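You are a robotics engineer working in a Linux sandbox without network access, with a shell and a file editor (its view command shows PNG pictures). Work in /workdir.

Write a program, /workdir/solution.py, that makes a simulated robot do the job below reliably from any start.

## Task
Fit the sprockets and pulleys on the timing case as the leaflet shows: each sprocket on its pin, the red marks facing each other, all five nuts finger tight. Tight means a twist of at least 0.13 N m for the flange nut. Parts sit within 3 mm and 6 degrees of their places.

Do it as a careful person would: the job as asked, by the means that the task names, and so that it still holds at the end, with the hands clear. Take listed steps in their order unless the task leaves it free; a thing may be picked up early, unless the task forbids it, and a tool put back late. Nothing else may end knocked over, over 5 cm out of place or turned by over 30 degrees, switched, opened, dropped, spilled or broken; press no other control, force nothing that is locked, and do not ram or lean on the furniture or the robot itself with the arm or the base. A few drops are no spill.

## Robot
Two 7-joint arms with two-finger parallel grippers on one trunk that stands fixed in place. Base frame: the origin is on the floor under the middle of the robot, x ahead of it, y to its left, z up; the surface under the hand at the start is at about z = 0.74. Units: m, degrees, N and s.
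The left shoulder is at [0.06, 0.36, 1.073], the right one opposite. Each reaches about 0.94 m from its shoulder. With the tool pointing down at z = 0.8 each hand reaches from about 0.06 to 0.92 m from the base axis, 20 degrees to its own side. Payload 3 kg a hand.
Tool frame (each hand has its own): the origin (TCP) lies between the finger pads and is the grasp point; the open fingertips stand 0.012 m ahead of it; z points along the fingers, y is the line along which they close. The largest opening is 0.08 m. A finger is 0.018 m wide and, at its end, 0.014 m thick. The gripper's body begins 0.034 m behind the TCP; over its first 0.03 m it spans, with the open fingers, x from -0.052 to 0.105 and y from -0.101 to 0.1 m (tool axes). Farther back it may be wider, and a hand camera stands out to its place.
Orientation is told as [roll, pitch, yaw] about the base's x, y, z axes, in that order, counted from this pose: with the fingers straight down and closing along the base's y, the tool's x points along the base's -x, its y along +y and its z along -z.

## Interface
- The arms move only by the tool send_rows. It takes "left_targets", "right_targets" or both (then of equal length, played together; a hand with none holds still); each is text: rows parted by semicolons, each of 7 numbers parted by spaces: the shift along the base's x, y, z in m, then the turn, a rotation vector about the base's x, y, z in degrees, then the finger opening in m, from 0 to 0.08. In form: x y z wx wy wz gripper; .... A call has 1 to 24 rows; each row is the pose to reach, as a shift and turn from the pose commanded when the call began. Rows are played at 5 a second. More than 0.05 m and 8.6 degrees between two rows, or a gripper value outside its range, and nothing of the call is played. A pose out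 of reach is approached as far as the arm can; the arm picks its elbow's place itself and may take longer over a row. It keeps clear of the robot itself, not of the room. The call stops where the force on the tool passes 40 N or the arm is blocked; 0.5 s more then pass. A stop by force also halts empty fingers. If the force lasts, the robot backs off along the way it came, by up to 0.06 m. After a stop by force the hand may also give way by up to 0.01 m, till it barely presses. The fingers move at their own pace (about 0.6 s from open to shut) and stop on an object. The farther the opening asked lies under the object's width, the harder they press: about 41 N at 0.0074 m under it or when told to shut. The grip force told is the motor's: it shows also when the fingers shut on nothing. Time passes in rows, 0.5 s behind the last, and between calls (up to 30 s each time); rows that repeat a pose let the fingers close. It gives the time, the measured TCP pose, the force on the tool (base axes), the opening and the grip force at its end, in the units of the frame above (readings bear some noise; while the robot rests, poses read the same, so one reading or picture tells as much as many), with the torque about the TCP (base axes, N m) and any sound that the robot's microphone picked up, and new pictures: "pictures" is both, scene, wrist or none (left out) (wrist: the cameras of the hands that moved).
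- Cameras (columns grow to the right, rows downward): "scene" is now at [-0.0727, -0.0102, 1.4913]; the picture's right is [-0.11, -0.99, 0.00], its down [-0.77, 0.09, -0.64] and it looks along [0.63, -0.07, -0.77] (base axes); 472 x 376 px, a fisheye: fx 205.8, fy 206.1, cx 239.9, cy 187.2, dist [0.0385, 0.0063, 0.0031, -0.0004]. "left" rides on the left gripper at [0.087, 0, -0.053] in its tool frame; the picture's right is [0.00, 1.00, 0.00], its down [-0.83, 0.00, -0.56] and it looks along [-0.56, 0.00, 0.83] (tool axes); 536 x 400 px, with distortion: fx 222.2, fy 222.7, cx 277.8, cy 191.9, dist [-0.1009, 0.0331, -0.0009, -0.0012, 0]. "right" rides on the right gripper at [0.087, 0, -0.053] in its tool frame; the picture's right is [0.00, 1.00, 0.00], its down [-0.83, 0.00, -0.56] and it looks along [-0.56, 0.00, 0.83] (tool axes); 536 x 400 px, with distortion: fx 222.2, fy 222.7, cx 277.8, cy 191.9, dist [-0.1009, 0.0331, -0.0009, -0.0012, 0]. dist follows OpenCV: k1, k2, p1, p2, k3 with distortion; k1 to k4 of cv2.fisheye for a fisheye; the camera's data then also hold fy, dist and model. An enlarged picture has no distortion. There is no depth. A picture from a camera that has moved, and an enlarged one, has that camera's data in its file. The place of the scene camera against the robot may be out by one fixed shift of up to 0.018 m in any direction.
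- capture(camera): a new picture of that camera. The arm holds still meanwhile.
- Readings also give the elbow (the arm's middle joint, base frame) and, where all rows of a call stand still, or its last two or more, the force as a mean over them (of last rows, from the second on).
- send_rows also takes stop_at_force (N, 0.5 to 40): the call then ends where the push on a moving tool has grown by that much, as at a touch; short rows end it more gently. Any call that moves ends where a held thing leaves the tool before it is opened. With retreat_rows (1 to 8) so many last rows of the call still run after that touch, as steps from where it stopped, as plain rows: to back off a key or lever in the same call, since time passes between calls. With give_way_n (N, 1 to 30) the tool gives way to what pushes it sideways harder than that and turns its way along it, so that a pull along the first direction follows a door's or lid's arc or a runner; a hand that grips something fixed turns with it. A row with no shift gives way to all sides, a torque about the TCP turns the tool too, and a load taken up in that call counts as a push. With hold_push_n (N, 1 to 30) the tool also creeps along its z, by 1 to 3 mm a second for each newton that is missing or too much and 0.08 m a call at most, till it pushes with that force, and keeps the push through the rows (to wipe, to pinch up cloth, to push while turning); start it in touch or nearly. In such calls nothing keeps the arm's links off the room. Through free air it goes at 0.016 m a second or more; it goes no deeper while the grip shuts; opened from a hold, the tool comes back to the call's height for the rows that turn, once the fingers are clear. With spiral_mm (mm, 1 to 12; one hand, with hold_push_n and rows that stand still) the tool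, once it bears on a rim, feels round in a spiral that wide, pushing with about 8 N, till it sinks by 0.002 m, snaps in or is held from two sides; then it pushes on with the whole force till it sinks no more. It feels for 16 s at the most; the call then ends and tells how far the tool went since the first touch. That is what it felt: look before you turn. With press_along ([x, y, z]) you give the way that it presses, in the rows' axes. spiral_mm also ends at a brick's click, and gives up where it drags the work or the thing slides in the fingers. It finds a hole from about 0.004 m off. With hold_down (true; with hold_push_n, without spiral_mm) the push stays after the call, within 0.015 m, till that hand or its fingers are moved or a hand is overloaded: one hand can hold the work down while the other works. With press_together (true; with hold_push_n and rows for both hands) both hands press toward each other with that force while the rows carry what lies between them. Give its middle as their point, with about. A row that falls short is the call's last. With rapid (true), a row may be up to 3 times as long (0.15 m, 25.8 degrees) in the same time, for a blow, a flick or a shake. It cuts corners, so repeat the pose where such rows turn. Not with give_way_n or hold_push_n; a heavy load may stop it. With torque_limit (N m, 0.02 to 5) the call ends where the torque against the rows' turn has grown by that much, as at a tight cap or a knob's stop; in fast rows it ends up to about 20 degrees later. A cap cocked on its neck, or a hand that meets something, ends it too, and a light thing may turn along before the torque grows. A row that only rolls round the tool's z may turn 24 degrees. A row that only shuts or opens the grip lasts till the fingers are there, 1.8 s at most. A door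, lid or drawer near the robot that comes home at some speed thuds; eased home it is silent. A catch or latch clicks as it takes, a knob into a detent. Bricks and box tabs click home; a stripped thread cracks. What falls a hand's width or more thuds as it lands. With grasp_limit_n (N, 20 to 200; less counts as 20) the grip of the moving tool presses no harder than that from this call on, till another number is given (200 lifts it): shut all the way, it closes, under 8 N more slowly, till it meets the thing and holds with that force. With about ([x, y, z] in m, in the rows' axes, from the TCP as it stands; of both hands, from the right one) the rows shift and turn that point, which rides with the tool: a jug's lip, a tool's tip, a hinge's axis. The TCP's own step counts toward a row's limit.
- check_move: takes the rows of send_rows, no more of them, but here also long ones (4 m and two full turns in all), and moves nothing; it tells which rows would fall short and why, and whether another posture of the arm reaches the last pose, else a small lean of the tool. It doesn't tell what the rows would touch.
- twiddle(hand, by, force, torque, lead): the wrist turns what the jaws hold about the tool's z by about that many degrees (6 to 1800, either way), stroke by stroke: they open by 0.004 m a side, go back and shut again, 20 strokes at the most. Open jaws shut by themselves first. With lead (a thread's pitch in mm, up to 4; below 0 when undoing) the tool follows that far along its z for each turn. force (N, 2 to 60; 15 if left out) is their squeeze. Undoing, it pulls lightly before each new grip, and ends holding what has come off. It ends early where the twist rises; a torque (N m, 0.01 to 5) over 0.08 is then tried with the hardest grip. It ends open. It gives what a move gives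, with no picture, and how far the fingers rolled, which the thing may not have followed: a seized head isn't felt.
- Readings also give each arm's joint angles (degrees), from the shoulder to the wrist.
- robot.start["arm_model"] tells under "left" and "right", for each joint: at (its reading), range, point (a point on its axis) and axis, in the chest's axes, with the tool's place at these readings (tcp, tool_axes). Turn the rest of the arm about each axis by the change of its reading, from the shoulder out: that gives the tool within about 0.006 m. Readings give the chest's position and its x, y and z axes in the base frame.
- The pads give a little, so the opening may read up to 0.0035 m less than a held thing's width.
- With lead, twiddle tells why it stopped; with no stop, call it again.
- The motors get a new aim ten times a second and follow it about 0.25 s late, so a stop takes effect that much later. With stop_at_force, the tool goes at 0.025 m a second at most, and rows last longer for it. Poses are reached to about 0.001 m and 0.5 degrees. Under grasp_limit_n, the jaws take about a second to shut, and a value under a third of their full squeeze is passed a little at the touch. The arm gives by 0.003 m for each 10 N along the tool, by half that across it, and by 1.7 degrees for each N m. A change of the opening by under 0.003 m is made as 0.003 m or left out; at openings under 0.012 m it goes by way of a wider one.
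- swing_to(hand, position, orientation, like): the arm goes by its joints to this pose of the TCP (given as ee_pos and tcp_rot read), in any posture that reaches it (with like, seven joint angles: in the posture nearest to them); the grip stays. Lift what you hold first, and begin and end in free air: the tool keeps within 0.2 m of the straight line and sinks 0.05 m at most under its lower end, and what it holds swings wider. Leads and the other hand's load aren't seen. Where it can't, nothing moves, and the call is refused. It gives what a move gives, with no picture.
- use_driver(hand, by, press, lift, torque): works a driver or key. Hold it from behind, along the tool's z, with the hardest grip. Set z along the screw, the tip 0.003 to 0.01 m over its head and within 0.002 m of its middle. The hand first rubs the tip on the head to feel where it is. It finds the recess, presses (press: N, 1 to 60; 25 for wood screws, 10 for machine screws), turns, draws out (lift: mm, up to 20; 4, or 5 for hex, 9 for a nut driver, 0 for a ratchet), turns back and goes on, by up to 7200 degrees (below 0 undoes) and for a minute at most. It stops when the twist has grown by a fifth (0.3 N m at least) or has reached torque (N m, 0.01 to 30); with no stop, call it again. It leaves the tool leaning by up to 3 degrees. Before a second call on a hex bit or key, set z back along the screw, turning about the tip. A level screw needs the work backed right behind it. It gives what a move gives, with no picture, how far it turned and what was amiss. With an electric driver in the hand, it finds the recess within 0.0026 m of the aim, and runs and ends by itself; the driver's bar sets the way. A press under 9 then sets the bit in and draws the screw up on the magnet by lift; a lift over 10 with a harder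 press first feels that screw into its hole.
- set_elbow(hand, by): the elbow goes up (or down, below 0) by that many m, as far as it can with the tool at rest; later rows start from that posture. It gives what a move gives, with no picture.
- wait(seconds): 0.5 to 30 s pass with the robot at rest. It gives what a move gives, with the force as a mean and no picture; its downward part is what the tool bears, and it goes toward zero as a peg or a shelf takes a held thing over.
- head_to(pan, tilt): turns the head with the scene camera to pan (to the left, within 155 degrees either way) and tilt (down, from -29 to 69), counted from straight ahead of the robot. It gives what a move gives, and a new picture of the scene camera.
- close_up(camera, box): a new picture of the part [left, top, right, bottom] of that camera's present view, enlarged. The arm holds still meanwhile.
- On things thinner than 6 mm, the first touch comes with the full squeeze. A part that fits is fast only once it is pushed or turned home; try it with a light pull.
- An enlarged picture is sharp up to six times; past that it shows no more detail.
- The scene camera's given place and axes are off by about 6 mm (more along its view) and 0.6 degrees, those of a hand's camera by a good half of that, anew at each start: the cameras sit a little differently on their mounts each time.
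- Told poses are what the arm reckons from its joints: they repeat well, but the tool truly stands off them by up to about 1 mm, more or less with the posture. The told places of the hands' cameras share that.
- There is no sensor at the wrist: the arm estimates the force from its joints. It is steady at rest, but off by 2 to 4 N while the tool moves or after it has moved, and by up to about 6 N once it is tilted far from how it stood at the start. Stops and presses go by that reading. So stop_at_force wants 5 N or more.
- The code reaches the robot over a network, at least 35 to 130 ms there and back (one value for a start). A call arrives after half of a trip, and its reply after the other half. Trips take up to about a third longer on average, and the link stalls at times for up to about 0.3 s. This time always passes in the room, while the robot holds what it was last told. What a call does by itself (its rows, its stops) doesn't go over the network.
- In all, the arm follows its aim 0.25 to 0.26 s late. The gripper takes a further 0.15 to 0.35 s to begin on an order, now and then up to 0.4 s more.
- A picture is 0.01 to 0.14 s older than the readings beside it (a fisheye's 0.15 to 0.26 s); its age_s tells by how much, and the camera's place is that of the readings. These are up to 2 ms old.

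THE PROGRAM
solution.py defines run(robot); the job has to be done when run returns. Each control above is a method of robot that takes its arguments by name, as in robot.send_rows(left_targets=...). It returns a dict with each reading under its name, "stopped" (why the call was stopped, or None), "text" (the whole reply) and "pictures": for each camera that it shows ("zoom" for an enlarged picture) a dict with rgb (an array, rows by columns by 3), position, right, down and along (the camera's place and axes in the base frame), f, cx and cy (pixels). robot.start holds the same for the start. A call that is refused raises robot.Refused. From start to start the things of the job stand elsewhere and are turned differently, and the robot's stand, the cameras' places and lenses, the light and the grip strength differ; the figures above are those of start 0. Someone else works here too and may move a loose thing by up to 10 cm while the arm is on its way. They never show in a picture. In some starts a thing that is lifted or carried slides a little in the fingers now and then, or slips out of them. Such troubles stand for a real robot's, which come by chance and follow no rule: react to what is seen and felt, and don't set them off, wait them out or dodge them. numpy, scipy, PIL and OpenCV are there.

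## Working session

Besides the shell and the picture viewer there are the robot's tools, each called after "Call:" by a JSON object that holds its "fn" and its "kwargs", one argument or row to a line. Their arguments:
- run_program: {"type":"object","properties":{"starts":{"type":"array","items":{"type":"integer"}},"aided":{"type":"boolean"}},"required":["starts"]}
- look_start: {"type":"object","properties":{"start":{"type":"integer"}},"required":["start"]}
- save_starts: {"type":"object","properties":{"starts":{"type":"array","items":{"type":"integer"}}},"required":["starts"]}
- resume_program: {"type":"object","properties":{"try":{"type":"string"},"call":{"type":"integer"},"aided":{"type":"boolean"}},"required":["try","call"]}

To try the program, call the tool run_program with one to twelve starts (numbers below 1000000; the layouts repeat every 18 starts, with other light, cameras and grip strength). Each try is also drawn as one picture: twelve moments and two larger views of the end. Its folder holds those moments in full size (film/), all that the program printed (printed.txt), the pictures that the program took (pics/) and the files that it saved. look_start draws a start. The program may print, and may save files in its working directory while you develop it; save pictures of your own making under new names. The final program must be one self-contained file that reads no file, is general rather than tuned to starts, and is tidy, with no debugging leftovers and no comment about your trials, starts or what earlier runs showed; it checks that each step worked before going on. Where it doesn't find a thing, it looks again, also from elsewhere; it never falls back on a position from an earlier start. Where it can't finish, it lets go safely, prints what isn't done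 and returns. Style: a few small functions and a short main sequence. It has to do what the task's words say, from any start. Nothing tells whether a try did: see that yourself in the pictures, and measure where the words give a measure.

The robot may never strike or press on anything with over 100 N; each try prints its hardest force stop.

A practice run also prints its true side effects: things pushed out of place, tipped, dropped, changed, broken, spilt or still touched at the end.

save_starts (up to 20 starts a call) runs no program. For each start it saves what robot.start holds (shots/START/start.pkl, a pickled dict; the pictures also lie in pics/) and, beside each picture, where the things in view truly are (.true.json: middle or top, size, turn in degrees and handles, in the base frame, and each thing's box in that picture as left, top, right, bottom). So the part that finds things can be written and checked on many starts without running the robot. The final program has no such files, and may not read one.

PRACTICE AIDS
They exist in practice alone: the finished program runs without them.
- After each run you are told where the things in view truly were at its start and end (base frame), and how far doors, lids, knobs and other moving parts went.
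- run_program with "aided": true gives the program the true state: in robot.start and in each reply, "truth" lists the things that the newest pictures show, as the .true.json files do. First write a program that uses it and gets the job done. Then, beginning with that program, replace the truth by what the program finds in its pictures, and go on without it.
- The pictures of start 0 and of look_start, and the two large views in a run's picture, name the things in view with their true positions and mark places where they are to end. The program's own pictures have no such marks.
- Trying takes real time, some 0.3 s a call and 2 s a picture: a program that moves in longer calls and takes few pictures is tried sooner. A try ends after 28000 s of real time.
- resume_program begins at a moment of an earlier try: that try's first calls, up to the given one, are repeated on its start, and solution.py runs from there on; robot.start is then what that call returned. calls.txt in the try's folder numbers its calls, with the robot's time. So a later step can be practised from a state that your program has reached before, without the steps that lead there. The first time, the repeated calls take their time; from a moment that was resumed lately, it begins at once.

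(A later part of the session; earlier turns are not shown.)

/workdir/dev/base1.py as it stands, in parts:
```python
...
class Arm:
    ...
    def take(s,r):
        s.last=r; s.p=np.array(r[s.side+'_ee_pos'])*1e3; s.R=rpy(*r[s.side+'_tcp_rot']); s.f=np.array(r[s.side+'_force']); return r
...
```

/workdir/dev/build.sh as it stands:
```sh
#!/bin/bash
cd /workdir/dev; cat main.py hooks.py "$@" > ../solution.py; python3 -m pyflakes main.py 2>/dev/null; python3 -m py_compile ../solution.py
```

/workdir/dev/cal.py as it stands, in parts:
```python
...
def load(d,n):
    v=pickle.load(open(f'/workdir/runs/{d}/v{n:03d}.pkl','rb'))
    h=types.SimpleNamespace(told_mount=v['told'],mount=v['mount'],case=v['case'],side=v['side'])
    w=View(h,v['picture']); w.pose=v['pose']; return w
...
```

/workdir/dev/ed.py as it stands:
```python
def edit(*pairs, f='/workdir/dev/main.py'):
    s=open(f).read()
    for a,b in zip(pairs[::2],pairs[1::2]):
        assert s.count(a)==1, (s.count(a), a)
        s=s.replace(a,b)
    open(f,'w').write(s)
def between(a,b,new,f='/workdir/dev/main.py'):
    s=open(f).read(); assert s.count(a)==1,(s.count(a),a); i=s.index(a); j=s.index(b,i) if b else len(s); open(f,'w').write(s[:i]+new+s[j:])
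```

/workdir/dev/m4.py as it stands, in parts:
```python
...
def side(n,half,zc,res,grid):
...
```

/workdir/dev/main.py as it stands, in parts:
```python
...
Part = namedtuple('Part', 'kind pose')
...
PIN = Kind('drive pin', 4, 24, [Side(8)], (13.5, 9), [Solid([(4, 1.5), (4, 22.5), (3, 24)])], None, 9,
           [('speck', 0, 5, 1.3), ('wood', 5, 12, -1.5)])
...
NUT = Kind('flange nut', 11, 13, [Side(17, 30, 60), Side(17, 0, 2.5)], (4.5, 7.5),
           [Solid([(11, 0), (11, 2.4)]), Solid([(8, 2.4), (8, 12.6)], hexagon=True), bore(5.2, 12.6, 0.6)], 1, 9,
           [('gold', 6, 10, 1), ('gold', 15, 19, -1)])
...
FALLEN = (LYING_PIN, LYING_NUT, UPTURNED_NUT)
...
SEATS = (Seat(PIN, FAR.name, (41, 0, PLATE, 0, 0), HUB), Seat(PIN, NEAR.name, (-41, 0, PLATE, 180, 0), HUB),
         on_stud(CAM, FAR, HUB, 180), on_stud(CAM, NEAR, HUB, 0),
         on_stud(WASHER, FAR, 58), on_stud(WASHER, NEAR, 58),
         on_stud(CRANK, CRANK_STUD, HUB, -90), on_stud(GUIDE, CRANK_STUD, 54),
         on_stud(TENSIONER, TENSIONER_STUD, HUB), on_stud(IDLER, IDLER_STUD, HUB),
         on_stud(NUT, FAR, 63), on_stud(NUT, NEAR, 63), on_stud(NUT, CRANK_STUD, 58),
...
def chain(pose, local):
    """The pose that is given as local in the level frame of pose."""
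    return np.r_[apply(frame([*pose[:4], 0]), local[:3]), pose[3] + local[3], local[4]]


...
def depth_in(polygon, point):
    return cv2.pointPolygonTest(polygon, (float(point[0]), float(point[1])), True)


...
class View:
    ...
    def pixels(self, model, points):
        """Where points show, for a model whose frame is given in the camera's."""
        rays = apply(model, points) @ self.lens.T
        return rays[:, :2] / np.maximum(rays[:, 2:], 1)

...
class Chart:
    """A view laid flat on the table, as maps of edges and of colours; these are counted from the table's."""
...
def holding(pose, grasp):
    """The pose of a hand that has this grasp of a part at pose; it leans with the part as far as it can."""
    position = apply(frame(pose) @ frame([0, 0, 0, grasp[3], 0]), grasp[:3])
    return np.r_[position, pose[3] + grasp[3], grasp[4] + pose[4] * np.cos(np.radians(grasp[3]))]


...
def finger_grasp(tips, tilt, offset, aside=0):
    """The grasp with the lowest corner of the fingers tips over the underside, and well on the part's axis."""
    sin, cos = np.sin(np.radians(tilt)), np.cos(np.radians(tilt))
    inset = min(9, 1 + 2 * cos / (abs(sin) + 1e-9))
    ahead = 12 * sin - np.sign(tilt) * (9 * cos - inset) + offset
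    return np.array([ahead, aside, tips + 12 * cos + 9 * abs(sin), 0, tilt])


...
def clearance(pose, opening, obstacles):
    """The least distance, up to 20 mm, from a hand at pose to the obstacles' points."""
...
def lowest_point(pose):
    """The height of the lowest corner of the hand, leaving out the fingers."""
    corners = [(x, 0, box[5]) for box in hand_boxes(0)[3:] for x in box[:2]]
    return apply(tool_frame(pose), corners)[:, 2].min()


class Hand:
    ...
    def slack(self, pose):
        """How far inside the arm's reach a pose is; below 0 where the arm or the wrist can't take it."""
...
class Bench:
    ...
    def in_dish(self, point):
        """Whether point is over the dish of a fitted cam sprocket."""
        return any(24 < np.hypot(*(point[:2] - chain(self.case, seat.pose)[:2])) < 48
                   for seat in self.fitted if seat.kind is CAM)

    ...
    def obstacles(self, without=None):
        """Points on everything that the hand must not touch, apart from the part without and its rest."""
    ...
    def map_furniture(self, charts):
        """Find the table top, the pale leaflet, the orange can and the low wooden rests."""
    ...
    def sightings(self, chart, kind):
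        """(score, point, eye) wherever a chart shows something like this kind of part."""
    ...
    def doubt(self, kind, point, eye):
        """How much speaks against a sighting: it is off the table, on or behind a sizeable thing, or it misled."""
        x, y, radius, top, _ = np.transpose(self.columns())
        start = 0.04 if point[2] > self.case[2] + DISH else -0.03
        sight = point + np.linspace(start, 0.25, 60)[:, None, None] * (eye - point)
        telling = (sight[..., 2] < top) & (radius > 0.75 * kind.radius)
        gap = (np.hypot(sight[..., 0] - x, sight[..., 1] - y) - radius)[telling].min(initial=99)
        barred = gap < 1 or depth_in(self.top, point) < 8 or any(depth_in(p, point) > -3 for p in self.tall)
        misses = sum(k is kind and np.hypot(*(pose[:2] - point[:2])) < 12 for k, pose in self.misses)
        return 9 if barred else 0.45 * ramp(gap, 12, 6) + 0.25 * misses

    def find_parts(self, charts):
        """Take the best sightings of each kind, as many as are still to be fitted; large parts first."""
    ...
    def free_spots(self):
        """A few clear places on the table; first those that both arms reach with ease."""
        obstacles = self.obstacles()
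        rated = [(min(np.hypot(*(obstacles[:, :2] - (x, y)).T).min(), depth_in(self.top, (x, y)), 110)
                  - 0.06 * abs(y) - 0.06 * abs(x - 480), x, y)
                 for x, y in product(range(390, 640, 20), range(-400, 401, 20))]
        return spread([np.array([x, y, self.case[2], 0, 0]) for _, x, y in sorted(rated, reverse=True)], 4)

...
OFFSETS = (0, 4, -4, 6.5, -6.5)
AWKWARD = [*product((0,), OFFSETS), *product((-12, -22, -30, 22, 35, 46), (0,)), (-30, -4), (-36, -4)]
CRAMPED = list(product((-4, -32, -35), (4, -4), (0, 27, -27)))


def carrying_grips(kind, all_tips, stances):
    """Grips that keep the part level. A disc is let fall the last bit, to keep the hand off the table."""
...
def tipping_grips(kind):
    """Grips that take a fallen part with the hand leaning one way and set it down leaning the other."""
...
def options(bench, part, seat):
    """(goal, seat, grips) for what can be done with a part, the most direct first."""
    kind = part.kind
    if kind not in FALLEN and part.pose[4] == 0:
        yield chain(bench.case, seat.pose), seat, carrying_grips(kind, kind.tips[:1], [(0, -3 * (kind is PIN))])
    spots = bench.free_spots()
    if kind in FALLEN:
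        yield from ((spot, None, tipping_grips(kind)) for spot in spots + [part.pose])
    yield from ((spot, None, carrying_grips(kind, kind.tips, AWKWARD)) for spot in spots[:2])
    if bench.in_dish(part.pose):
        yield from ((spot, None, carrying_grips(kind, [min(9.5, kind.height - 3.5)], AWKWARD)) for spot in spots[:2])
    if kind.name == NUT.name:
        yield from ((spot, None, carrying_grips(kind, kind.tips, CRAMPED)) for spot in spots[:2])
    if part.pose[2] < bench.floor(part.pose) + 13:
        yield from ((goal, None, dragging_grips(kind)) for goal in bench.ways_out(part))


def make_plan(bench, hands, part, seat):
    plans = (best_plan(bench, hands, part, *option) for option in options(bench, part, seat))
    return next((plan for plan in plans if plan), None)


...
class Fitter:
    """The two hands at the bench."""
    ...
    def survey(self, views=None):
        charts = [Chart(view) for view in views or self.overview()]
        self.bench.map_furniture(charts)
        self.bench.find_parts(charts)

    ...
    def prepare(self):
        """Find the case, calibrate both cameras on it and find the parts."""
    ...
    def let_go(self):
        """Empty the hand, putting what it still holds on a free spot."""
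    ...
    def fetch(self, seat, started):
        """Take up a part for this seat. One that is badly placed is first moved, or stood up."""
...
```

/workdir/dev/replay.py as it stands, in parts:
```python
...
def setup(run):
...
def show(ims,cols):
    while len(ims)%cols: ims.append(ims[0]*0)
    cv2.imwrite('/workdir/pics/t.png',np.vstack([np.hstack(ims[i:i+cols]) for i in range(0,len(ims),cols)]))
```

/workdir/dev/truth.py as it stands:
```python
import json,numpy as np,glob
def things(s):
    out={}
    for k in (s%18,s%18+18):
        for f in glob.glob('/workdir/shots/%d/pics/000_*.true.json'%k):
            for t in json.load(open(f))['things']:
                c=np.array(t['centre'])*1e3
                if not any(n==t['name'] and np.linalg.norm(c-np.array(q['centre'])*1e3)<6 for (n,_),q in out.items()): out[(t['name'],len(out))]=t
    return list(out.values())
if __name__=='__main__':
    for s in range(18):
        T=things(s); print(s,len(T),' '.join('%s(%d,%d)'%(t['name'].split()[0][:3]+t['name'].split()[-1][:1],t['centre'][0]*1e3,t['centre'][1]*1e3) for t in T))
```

View /workdir/pics/t.png

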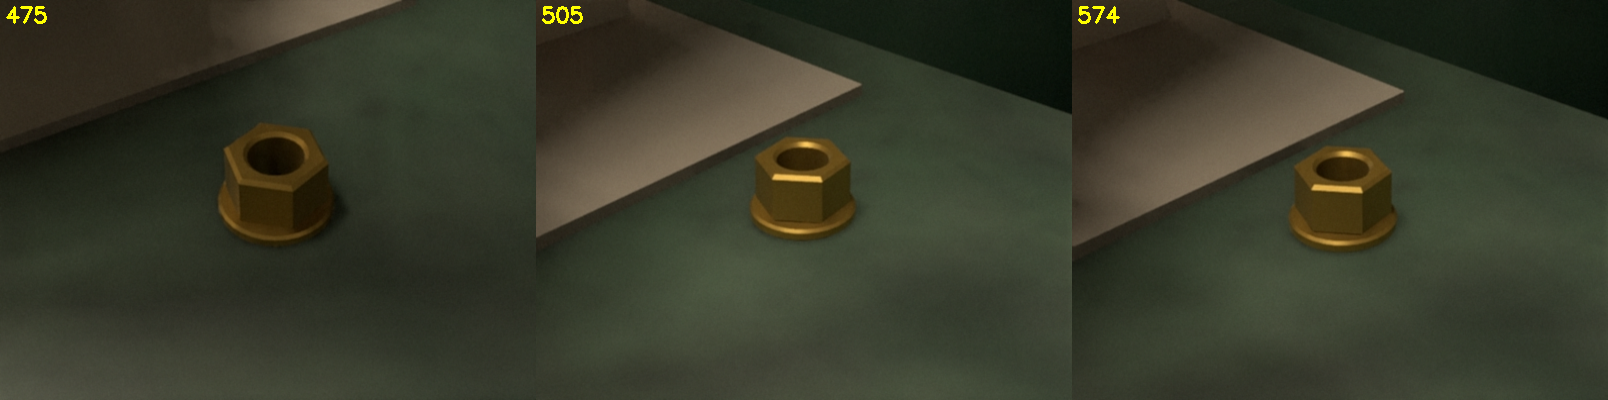

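```bash
cd /workdir/dev; cat > r5.py <<'E'
from replay import *
np.set_printoptions(precision=1,suppress=True,linewidth=250)
run=sys.argv[1]; F=setup(run); B=F.bench; h=F.H['right']
C=[Chart(v) for v in F.V]; B.map_furniture(C); B.fitted=list(SEATS[:13]); print(B.tall[0])
for xy in ((908.,-189),(921.,-176)):
    p=Part(NUT,np.array([*xy,739.5,0,0])); B.loose=[p]; ob=B.obstacles(p)
    pl=make_plan(B,F.hands,p,SEATS[13]); print(xy,pl and (pl.grip,holding(p.pose,pl.grip.take)))
    yaws=range(25,125,5); print(' '*22,*['%7d'%y for y in yaws])
    for aside,off,op in ((0,0,21),(27,0,21),(0,-4,21),(27,-4,21),(0,0,0)):
      print('aside',aside,'off',off,'open',op)
      for tilt in (0,-12,-22,-28,-32,-36):
        row=[]; tips=4.5 if op else 13
        for yaw in yaws:
            at=holding(p.pose,finger_grasp(tips,tilt,off,aside)+(0,0,0,yaw,0))
            row.append('%3d/%-3d'%(h.slack(at),min(clearance(at,op+2*a,ob) for a in {0,aside})))
        print('%3d %4.1f %4d low %5.1f'%(aside,tips,tilt,lowest_point(at)-B.case[2]),*row)
E
python3 r5.py 031_start137
```

```text
[[ 993.6  268.8]
 [ 793.6  272.3]
 [ 786.4 -140. ]
 [ 986.4 -143.5]]
(908.0, -189) (Grip(side=Side(width=17, turn=0, period=2.5, spare=9), spare=9, take=array([ -7.4,  27. ,  22.5,  65. , -35. ]), put=array([ -7.4,   0. ,  22.5,  65. , -35. ])), array([ 880.4, -184.3,  762. ,   65. ,  -35. ]))
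                            25      30      35      40      45      50      55      60      65      70      75      80      85      90      95     100     105     110     115     120
aside 0 off 0 open 21
  0  4.5    0 low  49.6 -67/0   -67/0   -67/0   -67/0   -67/0   -67/0   -67/0   -67/0   -67/0   -67/0   -67/0   -67/0   -67/0   -67/0   -67/0   -67/0   -67/0   -67/0   -67/0   -67/0  
  0  4.5  -12 low  43.8 -29/0   -29/0   -31/0   -32/0   -34/0   -36/0   -38/0   -41/0   -44/0   -47/0   -50/0   -53/0   -57/0   -60/0   -64/0   -68/0   -71/0   -75/0   -79/0   -83/0  
  0  4.5  -22 low  25.9  -5/0    -6/0    -8/0   -11/0   -14/0   -17/0   -21/0   -25/0   -30/0   -35/1   -40/5   -46/11  -51/16  -58/17  -64/14  -70/9   -77/3   -84/0   -90/0   -97/0  
  0  4.5  -28 low  14.8   6/0     4/0     2/0     0/0    -3/0    -7/0   -12/0   -17/0   -22/4   -28/10  -35/18  -42/20  -49/20  -57/20  -65/20  -73/20  -81/15  -90/7   -98/2   -106/0  
  0  4.5  -32 low   7.3  12/0    10/0     8/0     5/0     2/0    -2/0    -6/0   -12/0   -18/6   -25/13  -32/20  -40/20  -48/20  -57/20  -66/20  -75/20  -85/18  -94/10  -104/3   -113/0  
  0  4.5  -36 low  -0.2  17/0    16/0    13/0    11/0     7/0     2/0    -2/0    -8/2   -14/9   -22/8   -30/8   -39/11  -48/14  -58/20  -68/18  -78/15  -88/10  -99/8   -109/6   -120/1  
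aside 27 off 0 open 21
 27  4.5    0 low  49.6 -61/0   -59/0   -57/0   -55/0   -53/0   -51/0   -49/0   -47/0   -46/0   -45/0   -43/0   -42/0   -42/0   -41/0   -41/0   -41/0   -41/0   -41/0   -41/0   -42/0  
 27  4.5  -12 low  43.8 -22/0   -21/0   -20/0   -19/0   -19/0   -19/0   -20/0   -21/0   -22/0   -24/0   -26/0   -28/0   -31/0   -34/0   -37/0   -41/0   -45/0   -49/0   -53/0   -58/0  
 27  4.5  -22 low  25.9   0/0     1/0     2/0     1/0     1/0     0/0    -2/0    -4/0    -7/0   -11/0   -15/2   -20/9   -25/14  -31/17  -37/17  -44/14  -51/10  -58/8   -65/4   -72/3  
 27  4.5  -28 low  14.8  12/0    13/0    13/0    12/0    11/0     9/0     6/0     3/0     0/0    -5/7   -10/14  -16/18  -23/20  -31/20  -38/20  -47/20  -55/20  -64/16  -73/11  -82/6  
 27  4.5  -32 low   7.3  18/0    19/0    19/0    18/0    17/0    15/0    12/0     8/0     3/1    -1/10   -8/17  -15/20  -22/20  -31/20  -40/20  -49/20  -59/20  -69/16  -79/9   -89/8  
 27  4.5  -36 low  -0.2  23/0    24/0    24/0    24/0    22/0    20/0    17/0    12/0     7/4     1/11   -5/15  -13/15  -22/17  -31/20  -41/18  -52/15  -62/10  -73/4   -85/1   -96/2  
aside 0 off -4 open 21
  0  4.5    0 low  49.6 -63/0   -64/0   -64/0   -64/0   -64/0   -64/0   -64/0   -65/0   -65/0   -65/0   -66/0   -66/0   -66/0   -67/0   -67/0   -67/0   -68/0   -68/0   -68/0   -69/0  
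  0  4.5  -12 low  43.8 -25/0   -26/0   -27/0   -29/0   -31/0   -33/0   -36/0   -39/0   -42/0   -45/0   -48/0   -52/0   -56/0   -60/3   -64/0   -68/0   -72/0   -76/0   -80/0   -84/0  
  0  4.5  -22 low  25.9  -1/0    -3/0    -5/0    -7/0   -10/0   -14/0   -18/0   -22/0   -27/0   -33/4   -38/9   -44/15  -51/20  -57/20  -64/18  -71/12  -78/7   -85/2   -91/0   -98/0  
  0  4.5  -28 low  14.8   9/0     8/0     5/0     2/0     0/0    -4/0    -9/0   -14/0   -20/7   -27/14  -34/20  -41/20  -49/20  -57/20  -65/20  -73/20  -82/19  -91/11  -99/3   -108/0  
  0  4.5  -32 low   7.3  16/0    14/0    12/0     9/0     5/0     0/0    -4/0   -10/3   -16/9   -23/17  -31/18  -39/20  -48/20  -57/20  -66/20  -76/20  -85/20  -95/14  -105/6   -114/1  
  0  4.5  -36 low  -0.2  21/0    19/0    17/0    14/0    10/0     5/0     0/0    -5/6   -12/9   -20/5   -29/5   -38/7   -47/11  -57/16  -68/14  -78/11  -89/6   -100/5   -111/6   -121/2  
aside 27 off -4 open 21
 27  4.5    0 low  49.6 -58/0   -55/0   -53/0   -51/0   -49/0   -48/0   -46/0   -45/0   -44/0   -43/0   -42/0   -41/0   -41/0   -40/0   -40/0   -41/0   -41/0   -42/0   -42/0   -43/0  
 27  4.5  -12 low  43.8 -19/0   -17/0   -16/0   -16/0   -16/0   -16/0   -17/0   -18/0   -20/0   -22/0   -24/0   -27/0   -30/0   -33/3   -37/0   -41/0   -45/0   -50/0   -54/0   -59/0  
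 27  4.5  -22 low  25.9   4/0     5/0     5/0     5/0     4/0     2/0     0/0    -2/0    -5/0    -9/0   -14/5   -19/13  -25/18  -31/20  -37/20  -44/17  -51/14  -59/11  -66/8   -74/5  
 27  4.5  -28 low  14.8  16/0    16/0    16/0    16/0    14/0    12/0     9/0     6/0     1/2    -3/10   -9/18  -15/20  -23/20  -30/20  -38/20  -47/20  -56/20  -65/20  -74/14  -84/9  
 27  4.5  -32 low   7.3  22/0    23/0    23/0    22/0    20/0    18/0    15/0    10/0     5/5     0/13   -6/20  -14/20  -22/20  -30/20  -40/20  -49/20  -59/20  -70/12  -80/6   -91/6  
 27  4.5  -36 low  -0.2  27/0    28/0    28/0    27/0    25/0    23/0    19/0    15/0     9/8     3/15   -4/11  -12/11  -21/13  -31/16  -41/14  -52/11  -63/6   -75/2   -86/0   -98/0  
aside 0 off 0 open 0
  0 13.0    0 low  58.1 -66/0   -66/0   -66/0   -66/0   -66/0   -66/0   -66/0   -66/0   -66/0   -66/0   -66/0   -66/0   -66/0   -66/0   -66/0   -66/0   -66/0   -66/0   -66/0   -66/0  
  0 13.0  -12 low  52.3 -27/0   -28/0   -29/0   -31/0   -33/0   -35/0   -37/0   -40/0   -42/0   -45/0   -49/0   -52/0   -56/0   -59/0   -63/0   -67/0   -70/0   -74/0   -78/0   -81/0  
  0 13.0  -22 low  34.4  -3/0    -5/0    -7/0    -9/0   -12/0   -15/0   -19/0   -23/0   -28/0   -33/1   -38/6   -44/11  -50/16  -56/17  -63/15  -69/9   -76/4   -82/0   -89/0   -95/0  
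  0 13.0  -28 low  23.3   8/0     6/0     4/0     1/0    -1/0    -5/0   -10/0   -15/0   -21/3   -27/10  -33/18  -40/20  -48/20  -56/20  -64/20  -72/20  -80/15  -88/6   -97/2   -105/0  
  0 13.0  -32 low  15.8  14/0    12/0    10/0     7/0     4/0     0/0    -5/0   -10/1   -16/6   -23/13  -31/20  -39/20  -47/20  -56/20  -65/20  -74/20  -83/18  -93/9   -102/4   -112/0  
  0 13.0  -36 low   8.3  20/0    18/0    16/0    13/0     9/0     5/0     0/0    -6/3   -13/8   -20/8   -28/8   -37/11  -46/14  -56/20  -66/18  -77/15  -87/10  -98/8   -108/5   -119/1  
(921.0, -176) None
                            25      30      35      40      45      50      55      60      65      70      75      80      85      90      95     100     105     110     115     120
aside 0 off 0 open 21
  0  4.5    0 low  49.6 -83/0   -83/0   -83/0   -83/0   -83/0   -83/0   -83/0   -83/0   -83/0   -83/0   -83/0   -83/0   -83/0   -83/0   -83/0   -83/0   -83/0   -83/0   -83/0   -83/0  
  0  4.5  -12 low  43.8 -44/0   -44/0   -46/0   -47/0   -49/0   -51/0   -53/0   -56/0   -59/0   -62/0   -65/0   -68/0   -71/0   -75/0   -79/0   -82/0   -86/0   -90/0   -94/0   -97/0  
  0  4.5  -22 low  25.9 -20/0   -21/0   -23/0   -25/0   -28/0   -32/0   -35/0   -39/0   -44/0   -49/0   -54/0   -60/0   -66/3   -72/4   -78/2   -85/0   -91/0   -98/0   -104/0   -111/0  
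  0  4.5  -28 low  14.8  -8/0   -10/0   -12/0   -15/0   -18/0   -22/0   -26/0   -31/0   -37/0   -43/0   -49/5   -56/9   -63/11  -71/11  -79/10  -87/9   -95/3   -104/0   -112/0   -120/0  
  0  4.5  -32 low   7.3  -2/0    -3/0    -5/0    -8/0   -12/0   -16/0   -21/0   -26/0   -32/0   -39/2   -46/9   -54/14  -62/15  -71/16  -80/15  -89/14  -99/10  -108/3   -117/0   -127/0  
  0  4.5  -36 low  -0.2   3/0     1/0     0/0    -3/0    -6/0   -11/0   -16/0   -22/0   -28/0   -36/5   -44/12  -53/19  -62/20  -71/20  -81/19  -92/18  -102/13  -113/6   -123/0   -133/0  
aside 27 off 0 open 21
 27  4.5    0 low  49.6 -77/0   -75/0   -72/0   -70/0   -68/0   -66/0   -65/0   -63/0   -61/0   -60/0   -59/0   -58/0   -57/0   -56/0   -56/0   -56/0   -56/0   -56/0   -57/0   -57/0  
 27  4.5  -12 low  43.8 -38/0   -36/0   -35/0   -35/0   -34/0   -34/0   -35/0   -36/0   -37/0   -39/0   -41/0   -43/0   -46/0   -49/0   -52/0   -56/0   -60/0   -64/0   -68/0   -72/0  
 27  4.5  -22 low  25.9 -14/0   -13/0   -13/0   -13/0   -13/0   -15/0   -16/0   -19/0   -22/0   -26/0   -30/0   -35/0   -40/2   -45/4   -52/5   -58/1   -65/0   -72/0   -79/0   -86/0  
 27  4.5  -28 low  14.8  -2/0    -1/0    -1/0    -2/0    -3/0    -5/0    -7/0   -10/0   -14/0   -19/0   -25/0   -31/6   -37/9   -45/12  -52/13  -61/14  -69/10  -78/5   -87/0   -96/0  
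 27  4.5  -32 low   7.3   3/0     4/0     4/0     4/0     2/0     0/0    -2/0    -5/0   -10/0   -15/0   -22/5   -29/10  -36/13  -45/17  -53/17  -63/18  -72/12  -82/8   -92/2   -102/0  
 27  4.5  -36 low  -0.2   9/0     9/0    10/0     9/0     8/0     5/0     2/0    -1/0    -6/0   -12/0   -19/5   -27/11  -36/17  -45/20  -55/20  -65/18  -76/16  -87/10  -98/5   -109/0  
aside 0 off -4 open 21
  0  4.5    0 low  49.6 -79/0   -79/0   -79/0   -79/0   -79/0   -79/0   -80/0   -80/0   -80/0   -80/0   -81/0   -81/0   -81/0   -82/0   -82/0   -82/0   -83/0   -83/0   -83/0   -84/0  
  0  4.5  -12 low  43.8 -40/0   -41/0   -42/0   -44/0   -46/0   -48/0   -50/0   -53/0   -56/0   -60/0   -63/0   -67/0   -70/0   -74/0   -78/0   -82/0   -87/0   -91/0   -95/0   -99/0  
  0  4.5  -22 low  25.9 -16/0   -18/0   -20/0   -22/0   -25/0   -29/0   -33/0   -37/0   -42/0   -47/0   -53/0   -59/3   -65/7   -71/8   -78/6   -85/1   -92/0   -99/0   -106/0   -112/0  
  0  4.5  -28 low  14.8  -4/0    -6/0    -8/0   -11/0   -15/0   -19/0   -23/0   -29/0   -34/0   -41/3   -48/9   -55/13  -63/14  -71/15  -79/14  -87/12  -96/7   -105/1   -113/0   -122/0  
  0  4.5  -32 low   7.3   1/0     0/0    -2/0    -5/0    -9/0   -13/0   -18/0   -24/0   -30/0   -37/6   -45/12  -53/18  -62/19  -71/20  -80/18  -90/17  -99/13  -109/7   -119/0   -128/0  
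  0  4.5  -36 low  -0.2   6/0     5/0     2/0     0/0    -3/0    -8/0   -13/0   -19/0   -26/1   -34/8   -43/16  -52/19  -61/20  -71/20  -81/20  -92/20  -103/17  -114/9   -124/3   -135/0  
aside 27 off -4 open 21
 27  4.5    0 low  49.6 -73/0   -71/0   -69/0   -67/0   -65/0   -63/0   -62/0   -60/0   -59/0   -58/0   -57/0   -56/0   -56/0   -56/0   -56/0   -56/0   -56/0   -57/0   -57/0   -58/0  
 27  4.5  -12 low  43.8 -34/0   -33/0   -32/0   -31/0   -31/0   -31/0   -32/0   -33/0   -35/0   -37/0   -39/0   -42/0   -45/0   -48/0   -52/0   -56/0   -60/0   -64/0   -69/0   -74/0  
 27  4.5  -22 low  25.9 -10/0    -9/0    -9/0    -9/0   -10/0   -12/0   -14/0   -16/0   -20/0   -24/0   -28/0   -33/0   -39/5   -45/8   -51/9   -58/5   -65/3   -73/0   -80/0   -88/0  
 27  4.5  -28 low  14.8   1/0     1/0     1/0     1/0     0/0    -2/0    -4/0    -8/0   -12/0   -17/0   -23/3   -30/9   -37/12  -44/16  -52/16  -61/18  -70/13  -79/8   -88/3   -97/0  
 27  4.5  -32 low   7.3   7/0     8/0     8/0     7/0     6/0     3/0     0/0    -3/0    -8/0   -14/0   -20/8   -28/13  -36/17  -44/20  -53/20  -63/20  -73/16  -83/10  -94/6   -104/0  
 27  4.5  -36 low  -0.2  12/0    13/0    13/0    12/0    11/0     8/0     5/0     0/0    -4/0   -10/2   -18/9   -26/15  -35/20  -45/20  -55/20  -66/20  -77/15  -88/8   -100/7   -111/3  
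aside 0 off 0 open 0
  0 13.0    0 low  58.1 -81/0   -81/0   -81/0   -81/0   -81/0   -81/0   -81/0   -81/0   -81/0   -81/0   -81/0   -81/0   -81/0   -81/0   -81/0   -81/0   -81/0   -81/0   -81/0   -81/0  
  0 13.0  -12 low  52.3 -42/0   -43/0   -44/0   -46/0   -48/0   -50/0   -52/0   -55/0   -57/0   -60/0   -63/0   -67/0   -70/0   -74/0   -78/0   -81/0   -85/0   -89/0   -93/0   -96/0  
  0 13.0  -22 low  34.4 -18/0   -20/0   -21/0   -24/0   -27/0   -30/0   -34/0   -38/0   -42/0   -47/0   -53/0   -58/0   -64/3   -71/4   -77/3   -84/0   -90/0   -97/0   -103/0   -110/0  
  0 13.0  -28 low  23.3  -6/0    -8/0   -10/0   -13/0   -16/0   -20/0   -24/0   -29/0   -35/0   -41/1   -48/6   -55/9   -62/10  -70/11  -78/9   -86/8   -94/4   -102/0   -111/0   -119/0  
  0 13.0  -32 low  15.8   0/0    -1/0    -3/0    -6/0   -10/0   -14/0   -19/0   -24/0   -31/0   -37/3   -45/9   -53/14  -61/15  -70/16  -79/14  -88/13  -97/9   -107/3   -116/0   -125/0  
  0 13.0  -36 low   8.3   5/0     3/0     1/0    -1/0    -4/0    -9/0   -14/0   -20/0   -27/0   -34/5   -42/12  -51/19  -60/20  -70/20  -80/20  -90/18  -101/13  -111/6   -122/0   -132/0  
```

```bash
cd /workdir/dev; cat off1.py; cat > e1.py <<'E'
from ed import *
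edit('''AWKWARD = [*product((0,), OFFSETS), *product((-12, -22, -30, 22, 35, 46), (0,)), (-30, -4), (-36, -4)]
CRAMPED = list(product((-4, -32, -35), (4, -4), (0, 27, -27)))
''','''AWKWARD = [*product((0,), OFFSETS), *product((-12, -22, -30, 22, 35, 46), (0,))]
STRETCHED = [(-30, -4), (-36, -4)]
CRAMPED = list(product((-4, -32, -34), (4, -4), (0, 28, -28)))
''',
'''    spots = bench.free_spots()
    if kind in FALLEN:
        yield from ((spot, None, tipping_grips(kind)) for spot in spots + [part.pose])
    yield from ((spot, None, carrying_grips(kind, kind.tips, AWKWARD)) for spot in spots[:2])
    if bench.in_dish(part.pose):
        yield from ((spot, None, carrying_grips(kind, [min(9.5, kind.height - 3.5)], AWKWARD)) for spot in spots[:2])
    if kind.name == NUT.name:
        yield from ((spot, None, carrying_grips(kind, kind.tips, CRAMPED)) for spot in spots[:2])
''','''    spots = bench.free_spots()
    if kind in FALLEN:
        yield from ((spot, None, tipping_grips(kind)) for spot in spots + [part.pose])
    choices = [carrying_grips(kind, kind.tips, AWKWARD) + carrying_grips(kind, kind.tips[:1], STRETCHED)]
    if bench.in_dish(part.pose):
        choices.append(carrying_grips(kind, [min(9.5, kind.height - 3.5)], AWKWARD))
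    if kind.name == NUT.name:
        choices.append(carrying_grips(kind, kind.tips[:1], CRAMPED))
    yield from ((spot, None, grips) for grips in choices for spot in spots[:2])
''')
E
python3 e1.py
cat > r6.py <<'E'
# plans for every part of a plain run's first survey, at their true places
from replay import *
np.set_printoptions(precision=1,suppress=True,linewidth=250)
run=sys.argv[1]; F=setup(run); B=F.bench; F.survey(F.V); out=run+' '+str([p[:,1].min().round() for p in B.tall])
lay=int(run.split('start')[1])%18; T={}
for f in glob.glob('/workdir/shots/%d/pics/*.true.json'%lay):
    d=json.load(open(f))
    for q in (d['things'] if isinstance(d,dict) else d):
        if 'centre' in q: T[tuple(np.round(q['centre'],3))]=q
for i,p in enumerate(B.loose):
    c=[k for k,q in T.items() if q['name']==p.kind.name and np.hypot(k[0]*1e3-p.pose[0],k[1]*1e3-p.pose[1])<15]
    if c: p.pose[:2]=np.array(c[0][:2])*1e3; p.pose[3]=T[c[0]]['yaw']
    else: out+='\n   no truth for %s %s'%(p.kind.name,p.pose[:2])
for seat in SEATS:
    goal=chain(B.case,seat.pose); parts=sorted([p for p in B.loose if p.kind is seat.kind],key=lambda p:np.hypot(*(p.pose-goal)[:2])); pl=None
    for p in parts:
        pl=make_plan(B,F.hands,p,seat)
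        if pl: break
    if pl is None: out+='\n   NONE %s %s'%(seat.kind.name,[p.pose[:2] for p in parts])
    else:
        if pl.seat is None:
            at=holding(p.pose,pl.grip.take); out+='\n   %s %s %s take %s sp %d slack %.1f room %.1f low %.1f'%(p.kind.name,p.pose[:2],pl.hand.side,pl.grip.take,pl.grip.spare,pl.hand.slack(at),clearance(at,pl.grip.side.width+pl.grip.spare+2*abs(pl.grip.take[1]),B.obstacles(p)),lowest_point(at)-B.case[2])
        B.loose=[q for q in B.loose if q is not p]
    B.fitted.append(seat)
print(out)
E
ls ../shots | tr '\n' ' '; export OMP_NUM_THREADS=1; time (ls -d ../runs/03[01]_start* | xargs -n1 basename | timeout 560 xargs -P2 -n1 python3 r6.py)
```

```text
import sys,time,pickle; from main import *
from truth import things
np.set_printoptions(precision=1,suppress=True,linewidth=220)
class R: pass
def setup(s):
    r=R(); r.start=pickle.load(open('../shots/%d/start.pkl'%s,'rb')); F=Fitter(r); V=[]
    for k in range(8):
        p=pickle.load(open('../runs/011_start%d/s%d.pkl'%(s,k),'rb')); h=F.hands[k//4]; h.pose=np.r_[p['tcp']*1e3,0,0]; V.append(View(h,p))
    for h,own in zip(F.hands,(V[:4],V[4:])):
        maps=[v.from_above(TABLE) for v in own]
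        h.table_tint=np.median(np.vstack([tint(image)[seen & (abs(MAP_Y) < 500)] for image, seen in maps]), 0)
    return F,V
if __name__=='__main__':
  for s in map(int,sys.argv[1:]):
    t0=time.time(); F,V=setup(s); F.bench.case=find_case(V); t1=time.time(); F.survey(V); t2=time.time(); T=things(s)
    err=[min(np.hypot(*(np.array(t['centre'][:2])*1e3-p.pose[:2])) for t in T if t['name']==p.kind.name) for p in F.bench.loose]
    print(s,F.bench.case,len(err),np.array(err),'t %.1f %.1f'%(t1-t0,t2-t1))
    out=[]; B=F.bench
    for i,p in enumerate(B.loose):
        q=min((t for t in T if t['name']==p.kind.name),key=lambda t:np.hypot(*(np.array(t['centre'][:2])*1e3-p.pose[:2])))
        B.loose[i]=Part(LYING_PIN if q['tilt']>45 else p.kind,np.r_[np.array(q['centre'][:2])*1e3,p.pose[2],3 if q['tilt']>45 else q['yaw'],0])
    for seat in SEATS:
        goal=chain(B.case,seat.pose); part=min((p for p in B.loose if p.kind.name==seat.kind.name),key=lambda p:np.hypot(*(p.pose-goal)[:2]))
        o=seat.kind.name[:5]+':'
        for k in range(5):
            pl=make_plan(B,F.hands,part,seat)
            if pl is None: o+='FAIL(%d,%d)'%tuple(part.pose[:2]); break
            o+='%s%s%d/%d'%(pl.hand.side[0],'' if pl.seat else '*w%d,t%d>%d,'%(pl.grip.side.width,pl.grip.take[4],pl.grip.put[4]),holding(part.pose,pl.grip.take)[3],holding(pl.goal,pl.grip.put)[3])+'v%d'%len(B.viewpoints(pl.hand,part,0))
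            if pl.seat: break
            new=Part(PIN if pl.grip.take[4]!=pl.grip.put[4] else part.kind,pl.goal); o+='(%d,%d) '%tuple(pl.goal[:2])
            B.loose=[new if p is part else p for p in B.loose]; part=new
        out.append(o)
        B.loose=[p for p in B.loose if p is not part]; B.fitted.append(seat)
    print('   ',' '.join(out),'t %.1f'%(time.time()-t2))
0 1 10 101 11 110 112 113 114 12 128 13 132 137 14 15 16 17 18 19 2 20 21 22 23 24 25 26 27 28 29 3 30 31 32 33 34 35 4 42 5 6 60 7 8 9 030_start100 [np.float32(-136.0), np.float32(-535.0)]
   no truth for flange nut [ 450.9 -234.1]
   flange nut [785.  20.] left take [ -4.    0.   19.5 -50.    0. ] sp 9 slack 0.0 room 1.8 low 53.5
030_start101 [np.float32(-140.0), np.float32(-554.0)]
   flange nut [ 908. -189.] right take [ -7.2  28.   19.5 197.5 -34. ] sp 9 slack 9.1 room 7.5 low 4.5
030_start102 [np.float32(-300.0), np.float32(-740.0)]
   drive pin [901. 263.] left take [  -2.7    0.    28.4 -140.   -30. ] sp 9 slack 31.2 room 20.0 low 21.0
   tensioner pulley [ 920. -421.] right take [ -2.7   0.   26.9 -50.  -30. ] sp 9 slack 16.0 room 18.0 low 19.5
030_start103 [np.float32(-118.0), np.float32(-540.0)]
   flange nut [ 868. -176.] right take [ -2.1   0.   22.  -30.  -22. ] sp 9 slack 12.1 room 13.8 low 29.8
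030_start104 [np.float32(-173.0), np.float32(-538.0)]
030_start105 [np.float32(-248.0), np.float32(-669.0)]
   drive pin [807.  90.] left take [ -2.7   0.   27.1  10.  -12. ] sp 9 slack 43.2 room 11.4 low 53.7
   belt guide [ 882. -381.] right take [ -2.1   0.   13.5 120.  -22. ] sp 9 slack 39.7 room 20.0 low 35.3
030_start106 [np.float32(-145.0), np.float32(-544.0)]
030_start108 [np.float32(-300.0), np.float32(-729.0)]
   belt guide [ 936. -398.] right take [ -7.5   0.   14.  100.  -36. ] sp 9 slack 8.9 room 19.4 low 9.2
030_start109 [np.float32(-251.0), np.float32(-666.0)]
030_start110 [np.float32(-168.0), np.float32(-614.0)]
   flange nut [ 840. -211.] right take [ -2.1   0.   19.  -30.  -22. ] sp 9 slack 37.0 room 7.2 low 26.8
030_start111 [np.float32(-58.0), np.float32(-489.0)]
   no truth for drive pin [988.7 291.1]
   drive pin [807. 420.] left take [  -2.1    0.    28.  -140.   -22. ] sp 9 slack 87.6 room 20.0 low 35.8
   NONE drive pin [array([988.7, 291.1])]
030_start107 [np.float32(-195.0), np.float32(-612.0)]
   tensioner pulley [ 912. -291.] right take [ -7.5   0.   27.   90.  -36. ] sp 9 slack 27.7 room 11.9 low 8.2
   flange nut [731.   2.] right take [  0.   0.  25. -80.   0.] sp 0 slack 34.9 room 5.0 low 59.0
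031_start112 [np.float32(-245.0), np.float32(-671.0)]
   flange nut [ 891. -335.] right take [ -2.1   0.   22.  -30.  -22. ] sp 9 slack 2.0 room 20.0 low 29.8
031_start113 [np.float32(-185.0), np.float32(-659.0)]
   flange nut [ 807. -239.] right take [ -2.1   0.   22.  150.  -22. ] sp 9 slack 94.5 room 17.2 low 29.8
031_start114 [np.float32(-244.0), np.float32(-669.0)]
   no truth for drive pin [382.6 185.9]
   drive pin [688. 130.] left take [ -6.7   0.   28.4 -90.  -30. ] sp 9 slack 200.6 room 0.9 low 21.0
   flange nut [800. -71.] right take [-6.5  0.  19.5 -5.   0. ] sp 9 slack 8.8 room 5.9 low 53.5
031_start115 [np.float32(-196.0), np.float32(-609.0)]
031_start116 [np.float32(-246.0), np.float32(-662.0)]
031_start117 [np.float32(-122.0), np.float32(-556.0)]
   flange nut [ 912. -261.] right take [ -2.7   0.   22.4  30.  -30. ] sp 9 slack 14.7 room 20.0 low 15.0
031_start119 [np.float32(-141.0), np.float32(-555.0)]
   flange nut [ 908. -189.] right take [ -7.2  28.   19.5 197.5 -34. ] sp 9 slack 9.0 room 7.0 low 4.5
031_start121 [np.float32(-123.0), np.float32(-539.0)]
   flange nut [ 868. -176.] right take [ -2.1   0.   22.  -30.  -22. ] sp 9 slack 12.0 room 13.8 low 29.8
031_start128 [np.float32(-162.0), np.float32(-608.0)]
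   flange nut [ 840. -211.] right take [ -2.1   0.   22.  -30.  -22. ] sp 9 slack 37.8 room 11.8 low 29.8
031_start132 [np.float32(-245.0), np.float32(-665.0)]
   no truth for drive pin [382.6 185.9]
   drive pin [688. 130.] left take [ -6.7   0.   28.4 -90.  -30. ] sp 9 slack 200.5 room 0.9 low 21.0
   flange nut [800. -71.] right take [-6.5  0.  19.5 -5.   0. ] sp 9 slack 8.6 room 5.8 low 53.5
031_start137 [np.float32(-143.0), np.float32(-556.0)]
   flange nut [ 908. -189.] right take [ -7.2  28.   19.5 197.5 -34. ] sp 9 slack 9.4 room 5.4 low 4.5
031_start150 [np.float32(-247.0), np.float32(-669.0)]
   no truth for drive pin [383.7 185.1]
   drive pin [688. 130.] left take [ -6.7   0.   28.4 -90.  -30. ] sp 9 slack 200.5 room 0.8 low 21.0
   flange nut [800. -71.] right take [-6.5  0.  19.5 -7.5  0. ] sp 9 slack 8.5 room 6.6 low 53.5
real	4m15.042s
user	8m5.342s
sys	0m6.822s
```

```bash
cd /workdir/dev; cat ../runs/030_start111/printed.txt; cat > r7.py <<'E'
from replay import *
from truth import things
run=sys.argv[1]; F=setup(run); B=F.bench; C=[Chart(v) for v in F.V]; B.map_furniture(C); B.find_parts(C); T=things(int(run.split('start')[1])%18)
print(run,[(t['centre'][:2],t['tilt']) for t in T if t['name']=='drive pin'], B.top.max(0))
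B.loose=[p for p in B.loose if p.kind is not PIN]
S=sorted([(round(float(v-B.doubt(PIN,p,e)),2),n,tuple(p[:2].round().tolist())) for n,c in zip(F.N,C) for v,p,e in B.sightings(c,PIN)],reverse=True)[:12]; print(S)
ims=[]
for sc,n,xy in S[:8]:
    v=F.V[F.N.index(n)]; u=v.pixels(np.linalg.inv(v.camera),np.array([[*xy,749]]))[0]
    im=cv2.resize(cv2.getRectSubPix(v.image.astype('u1'),(134,100),tuple(map(float,u))),(402,300),interpolation=cv2.INTER_CUBIC)[::-1,::-1,::-1].copy(); cv2.putText(im,'%s %s'%(sc,xy),(5,22),0,.7,(0,255,255),2); ims.append(im)
show(ims,4)
E
python3 r7.py 030_start111
```

```text
drive pin at the far cam stud: it is not where it was seen
030_start111 [([0.36, 0.149], 0), ([0.807, 0.42], 0)] [997.5  698.75]
[(1.34, 8, (805.0, 420.0)), (1.08, 11, (807.0, 419.0)), (0.63, 11, (989.0, 291.0)), (0.59, 8, (989.0, 464.0)), (0.58, 8, (935.0, 367.0)), (0.24, 19, (627.0, -55.0)), (0.2, 24, (627.0, -56.0)), (0.11, 19, (613.0, -38.0)), (-0.04, 8, (671.0, 185.0)), (-6.8, 13, (479.0, 379.0)), (-6.94, 6, (477.0, 397.0)), (-7.07, 11, (645.0, 347.0))]
```

View /workdir/pics/t.png

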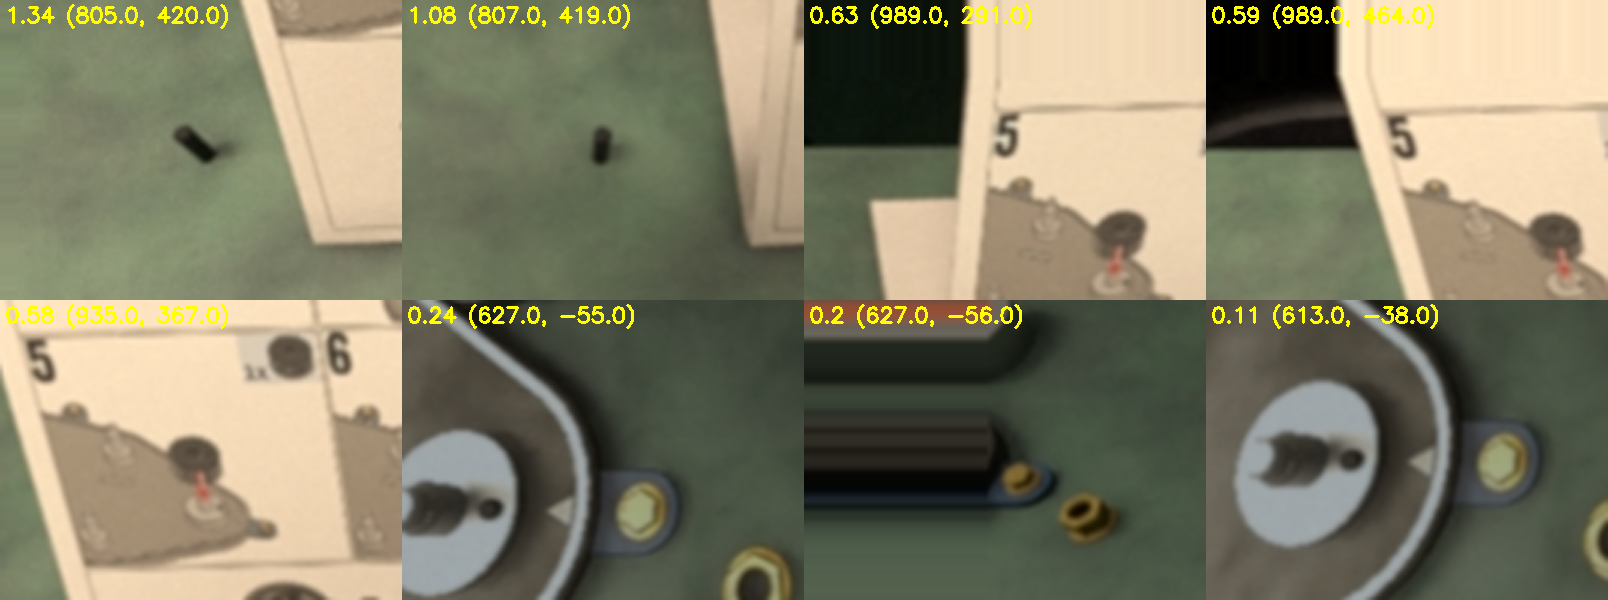

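```bash
cd /workdir/dev; cat > e1.py <<'E'
from ed import *
edit('''        barred = gap < 1 or depth_in(self.top, point) < 8 or any(depth_in(p, point) > -3 for p in self.tall)
''','''        screened = any(depth_in(polygon, spot) > -3 for polygon in self.tall for spot in (point, sight[-1, 0]))
        barred = gap < 1 or depth_in(self.top, point) < 8 or screened
''')
E
python3 e1.py; cat > exp3.py <<'E'


def experiment(robot):
    fitter = Fitter(robot); fitter.prepare(); B = fitter.bench
    part = min((p for p in B.loose if p.kind is NUT), key=lambda p: np.hypot(*(p.pose[:2] - (908, -189))))
    B.loose = [p for p in B.loose if p.kind is not NUT or p is part]
    try: fitter.fetch(SEATS[13], None); print('GOT IT')
    except Trouble as t: print(t)
    fitter.let_go()
E
./build.sh exp3.py
```

```text
(no output)
```

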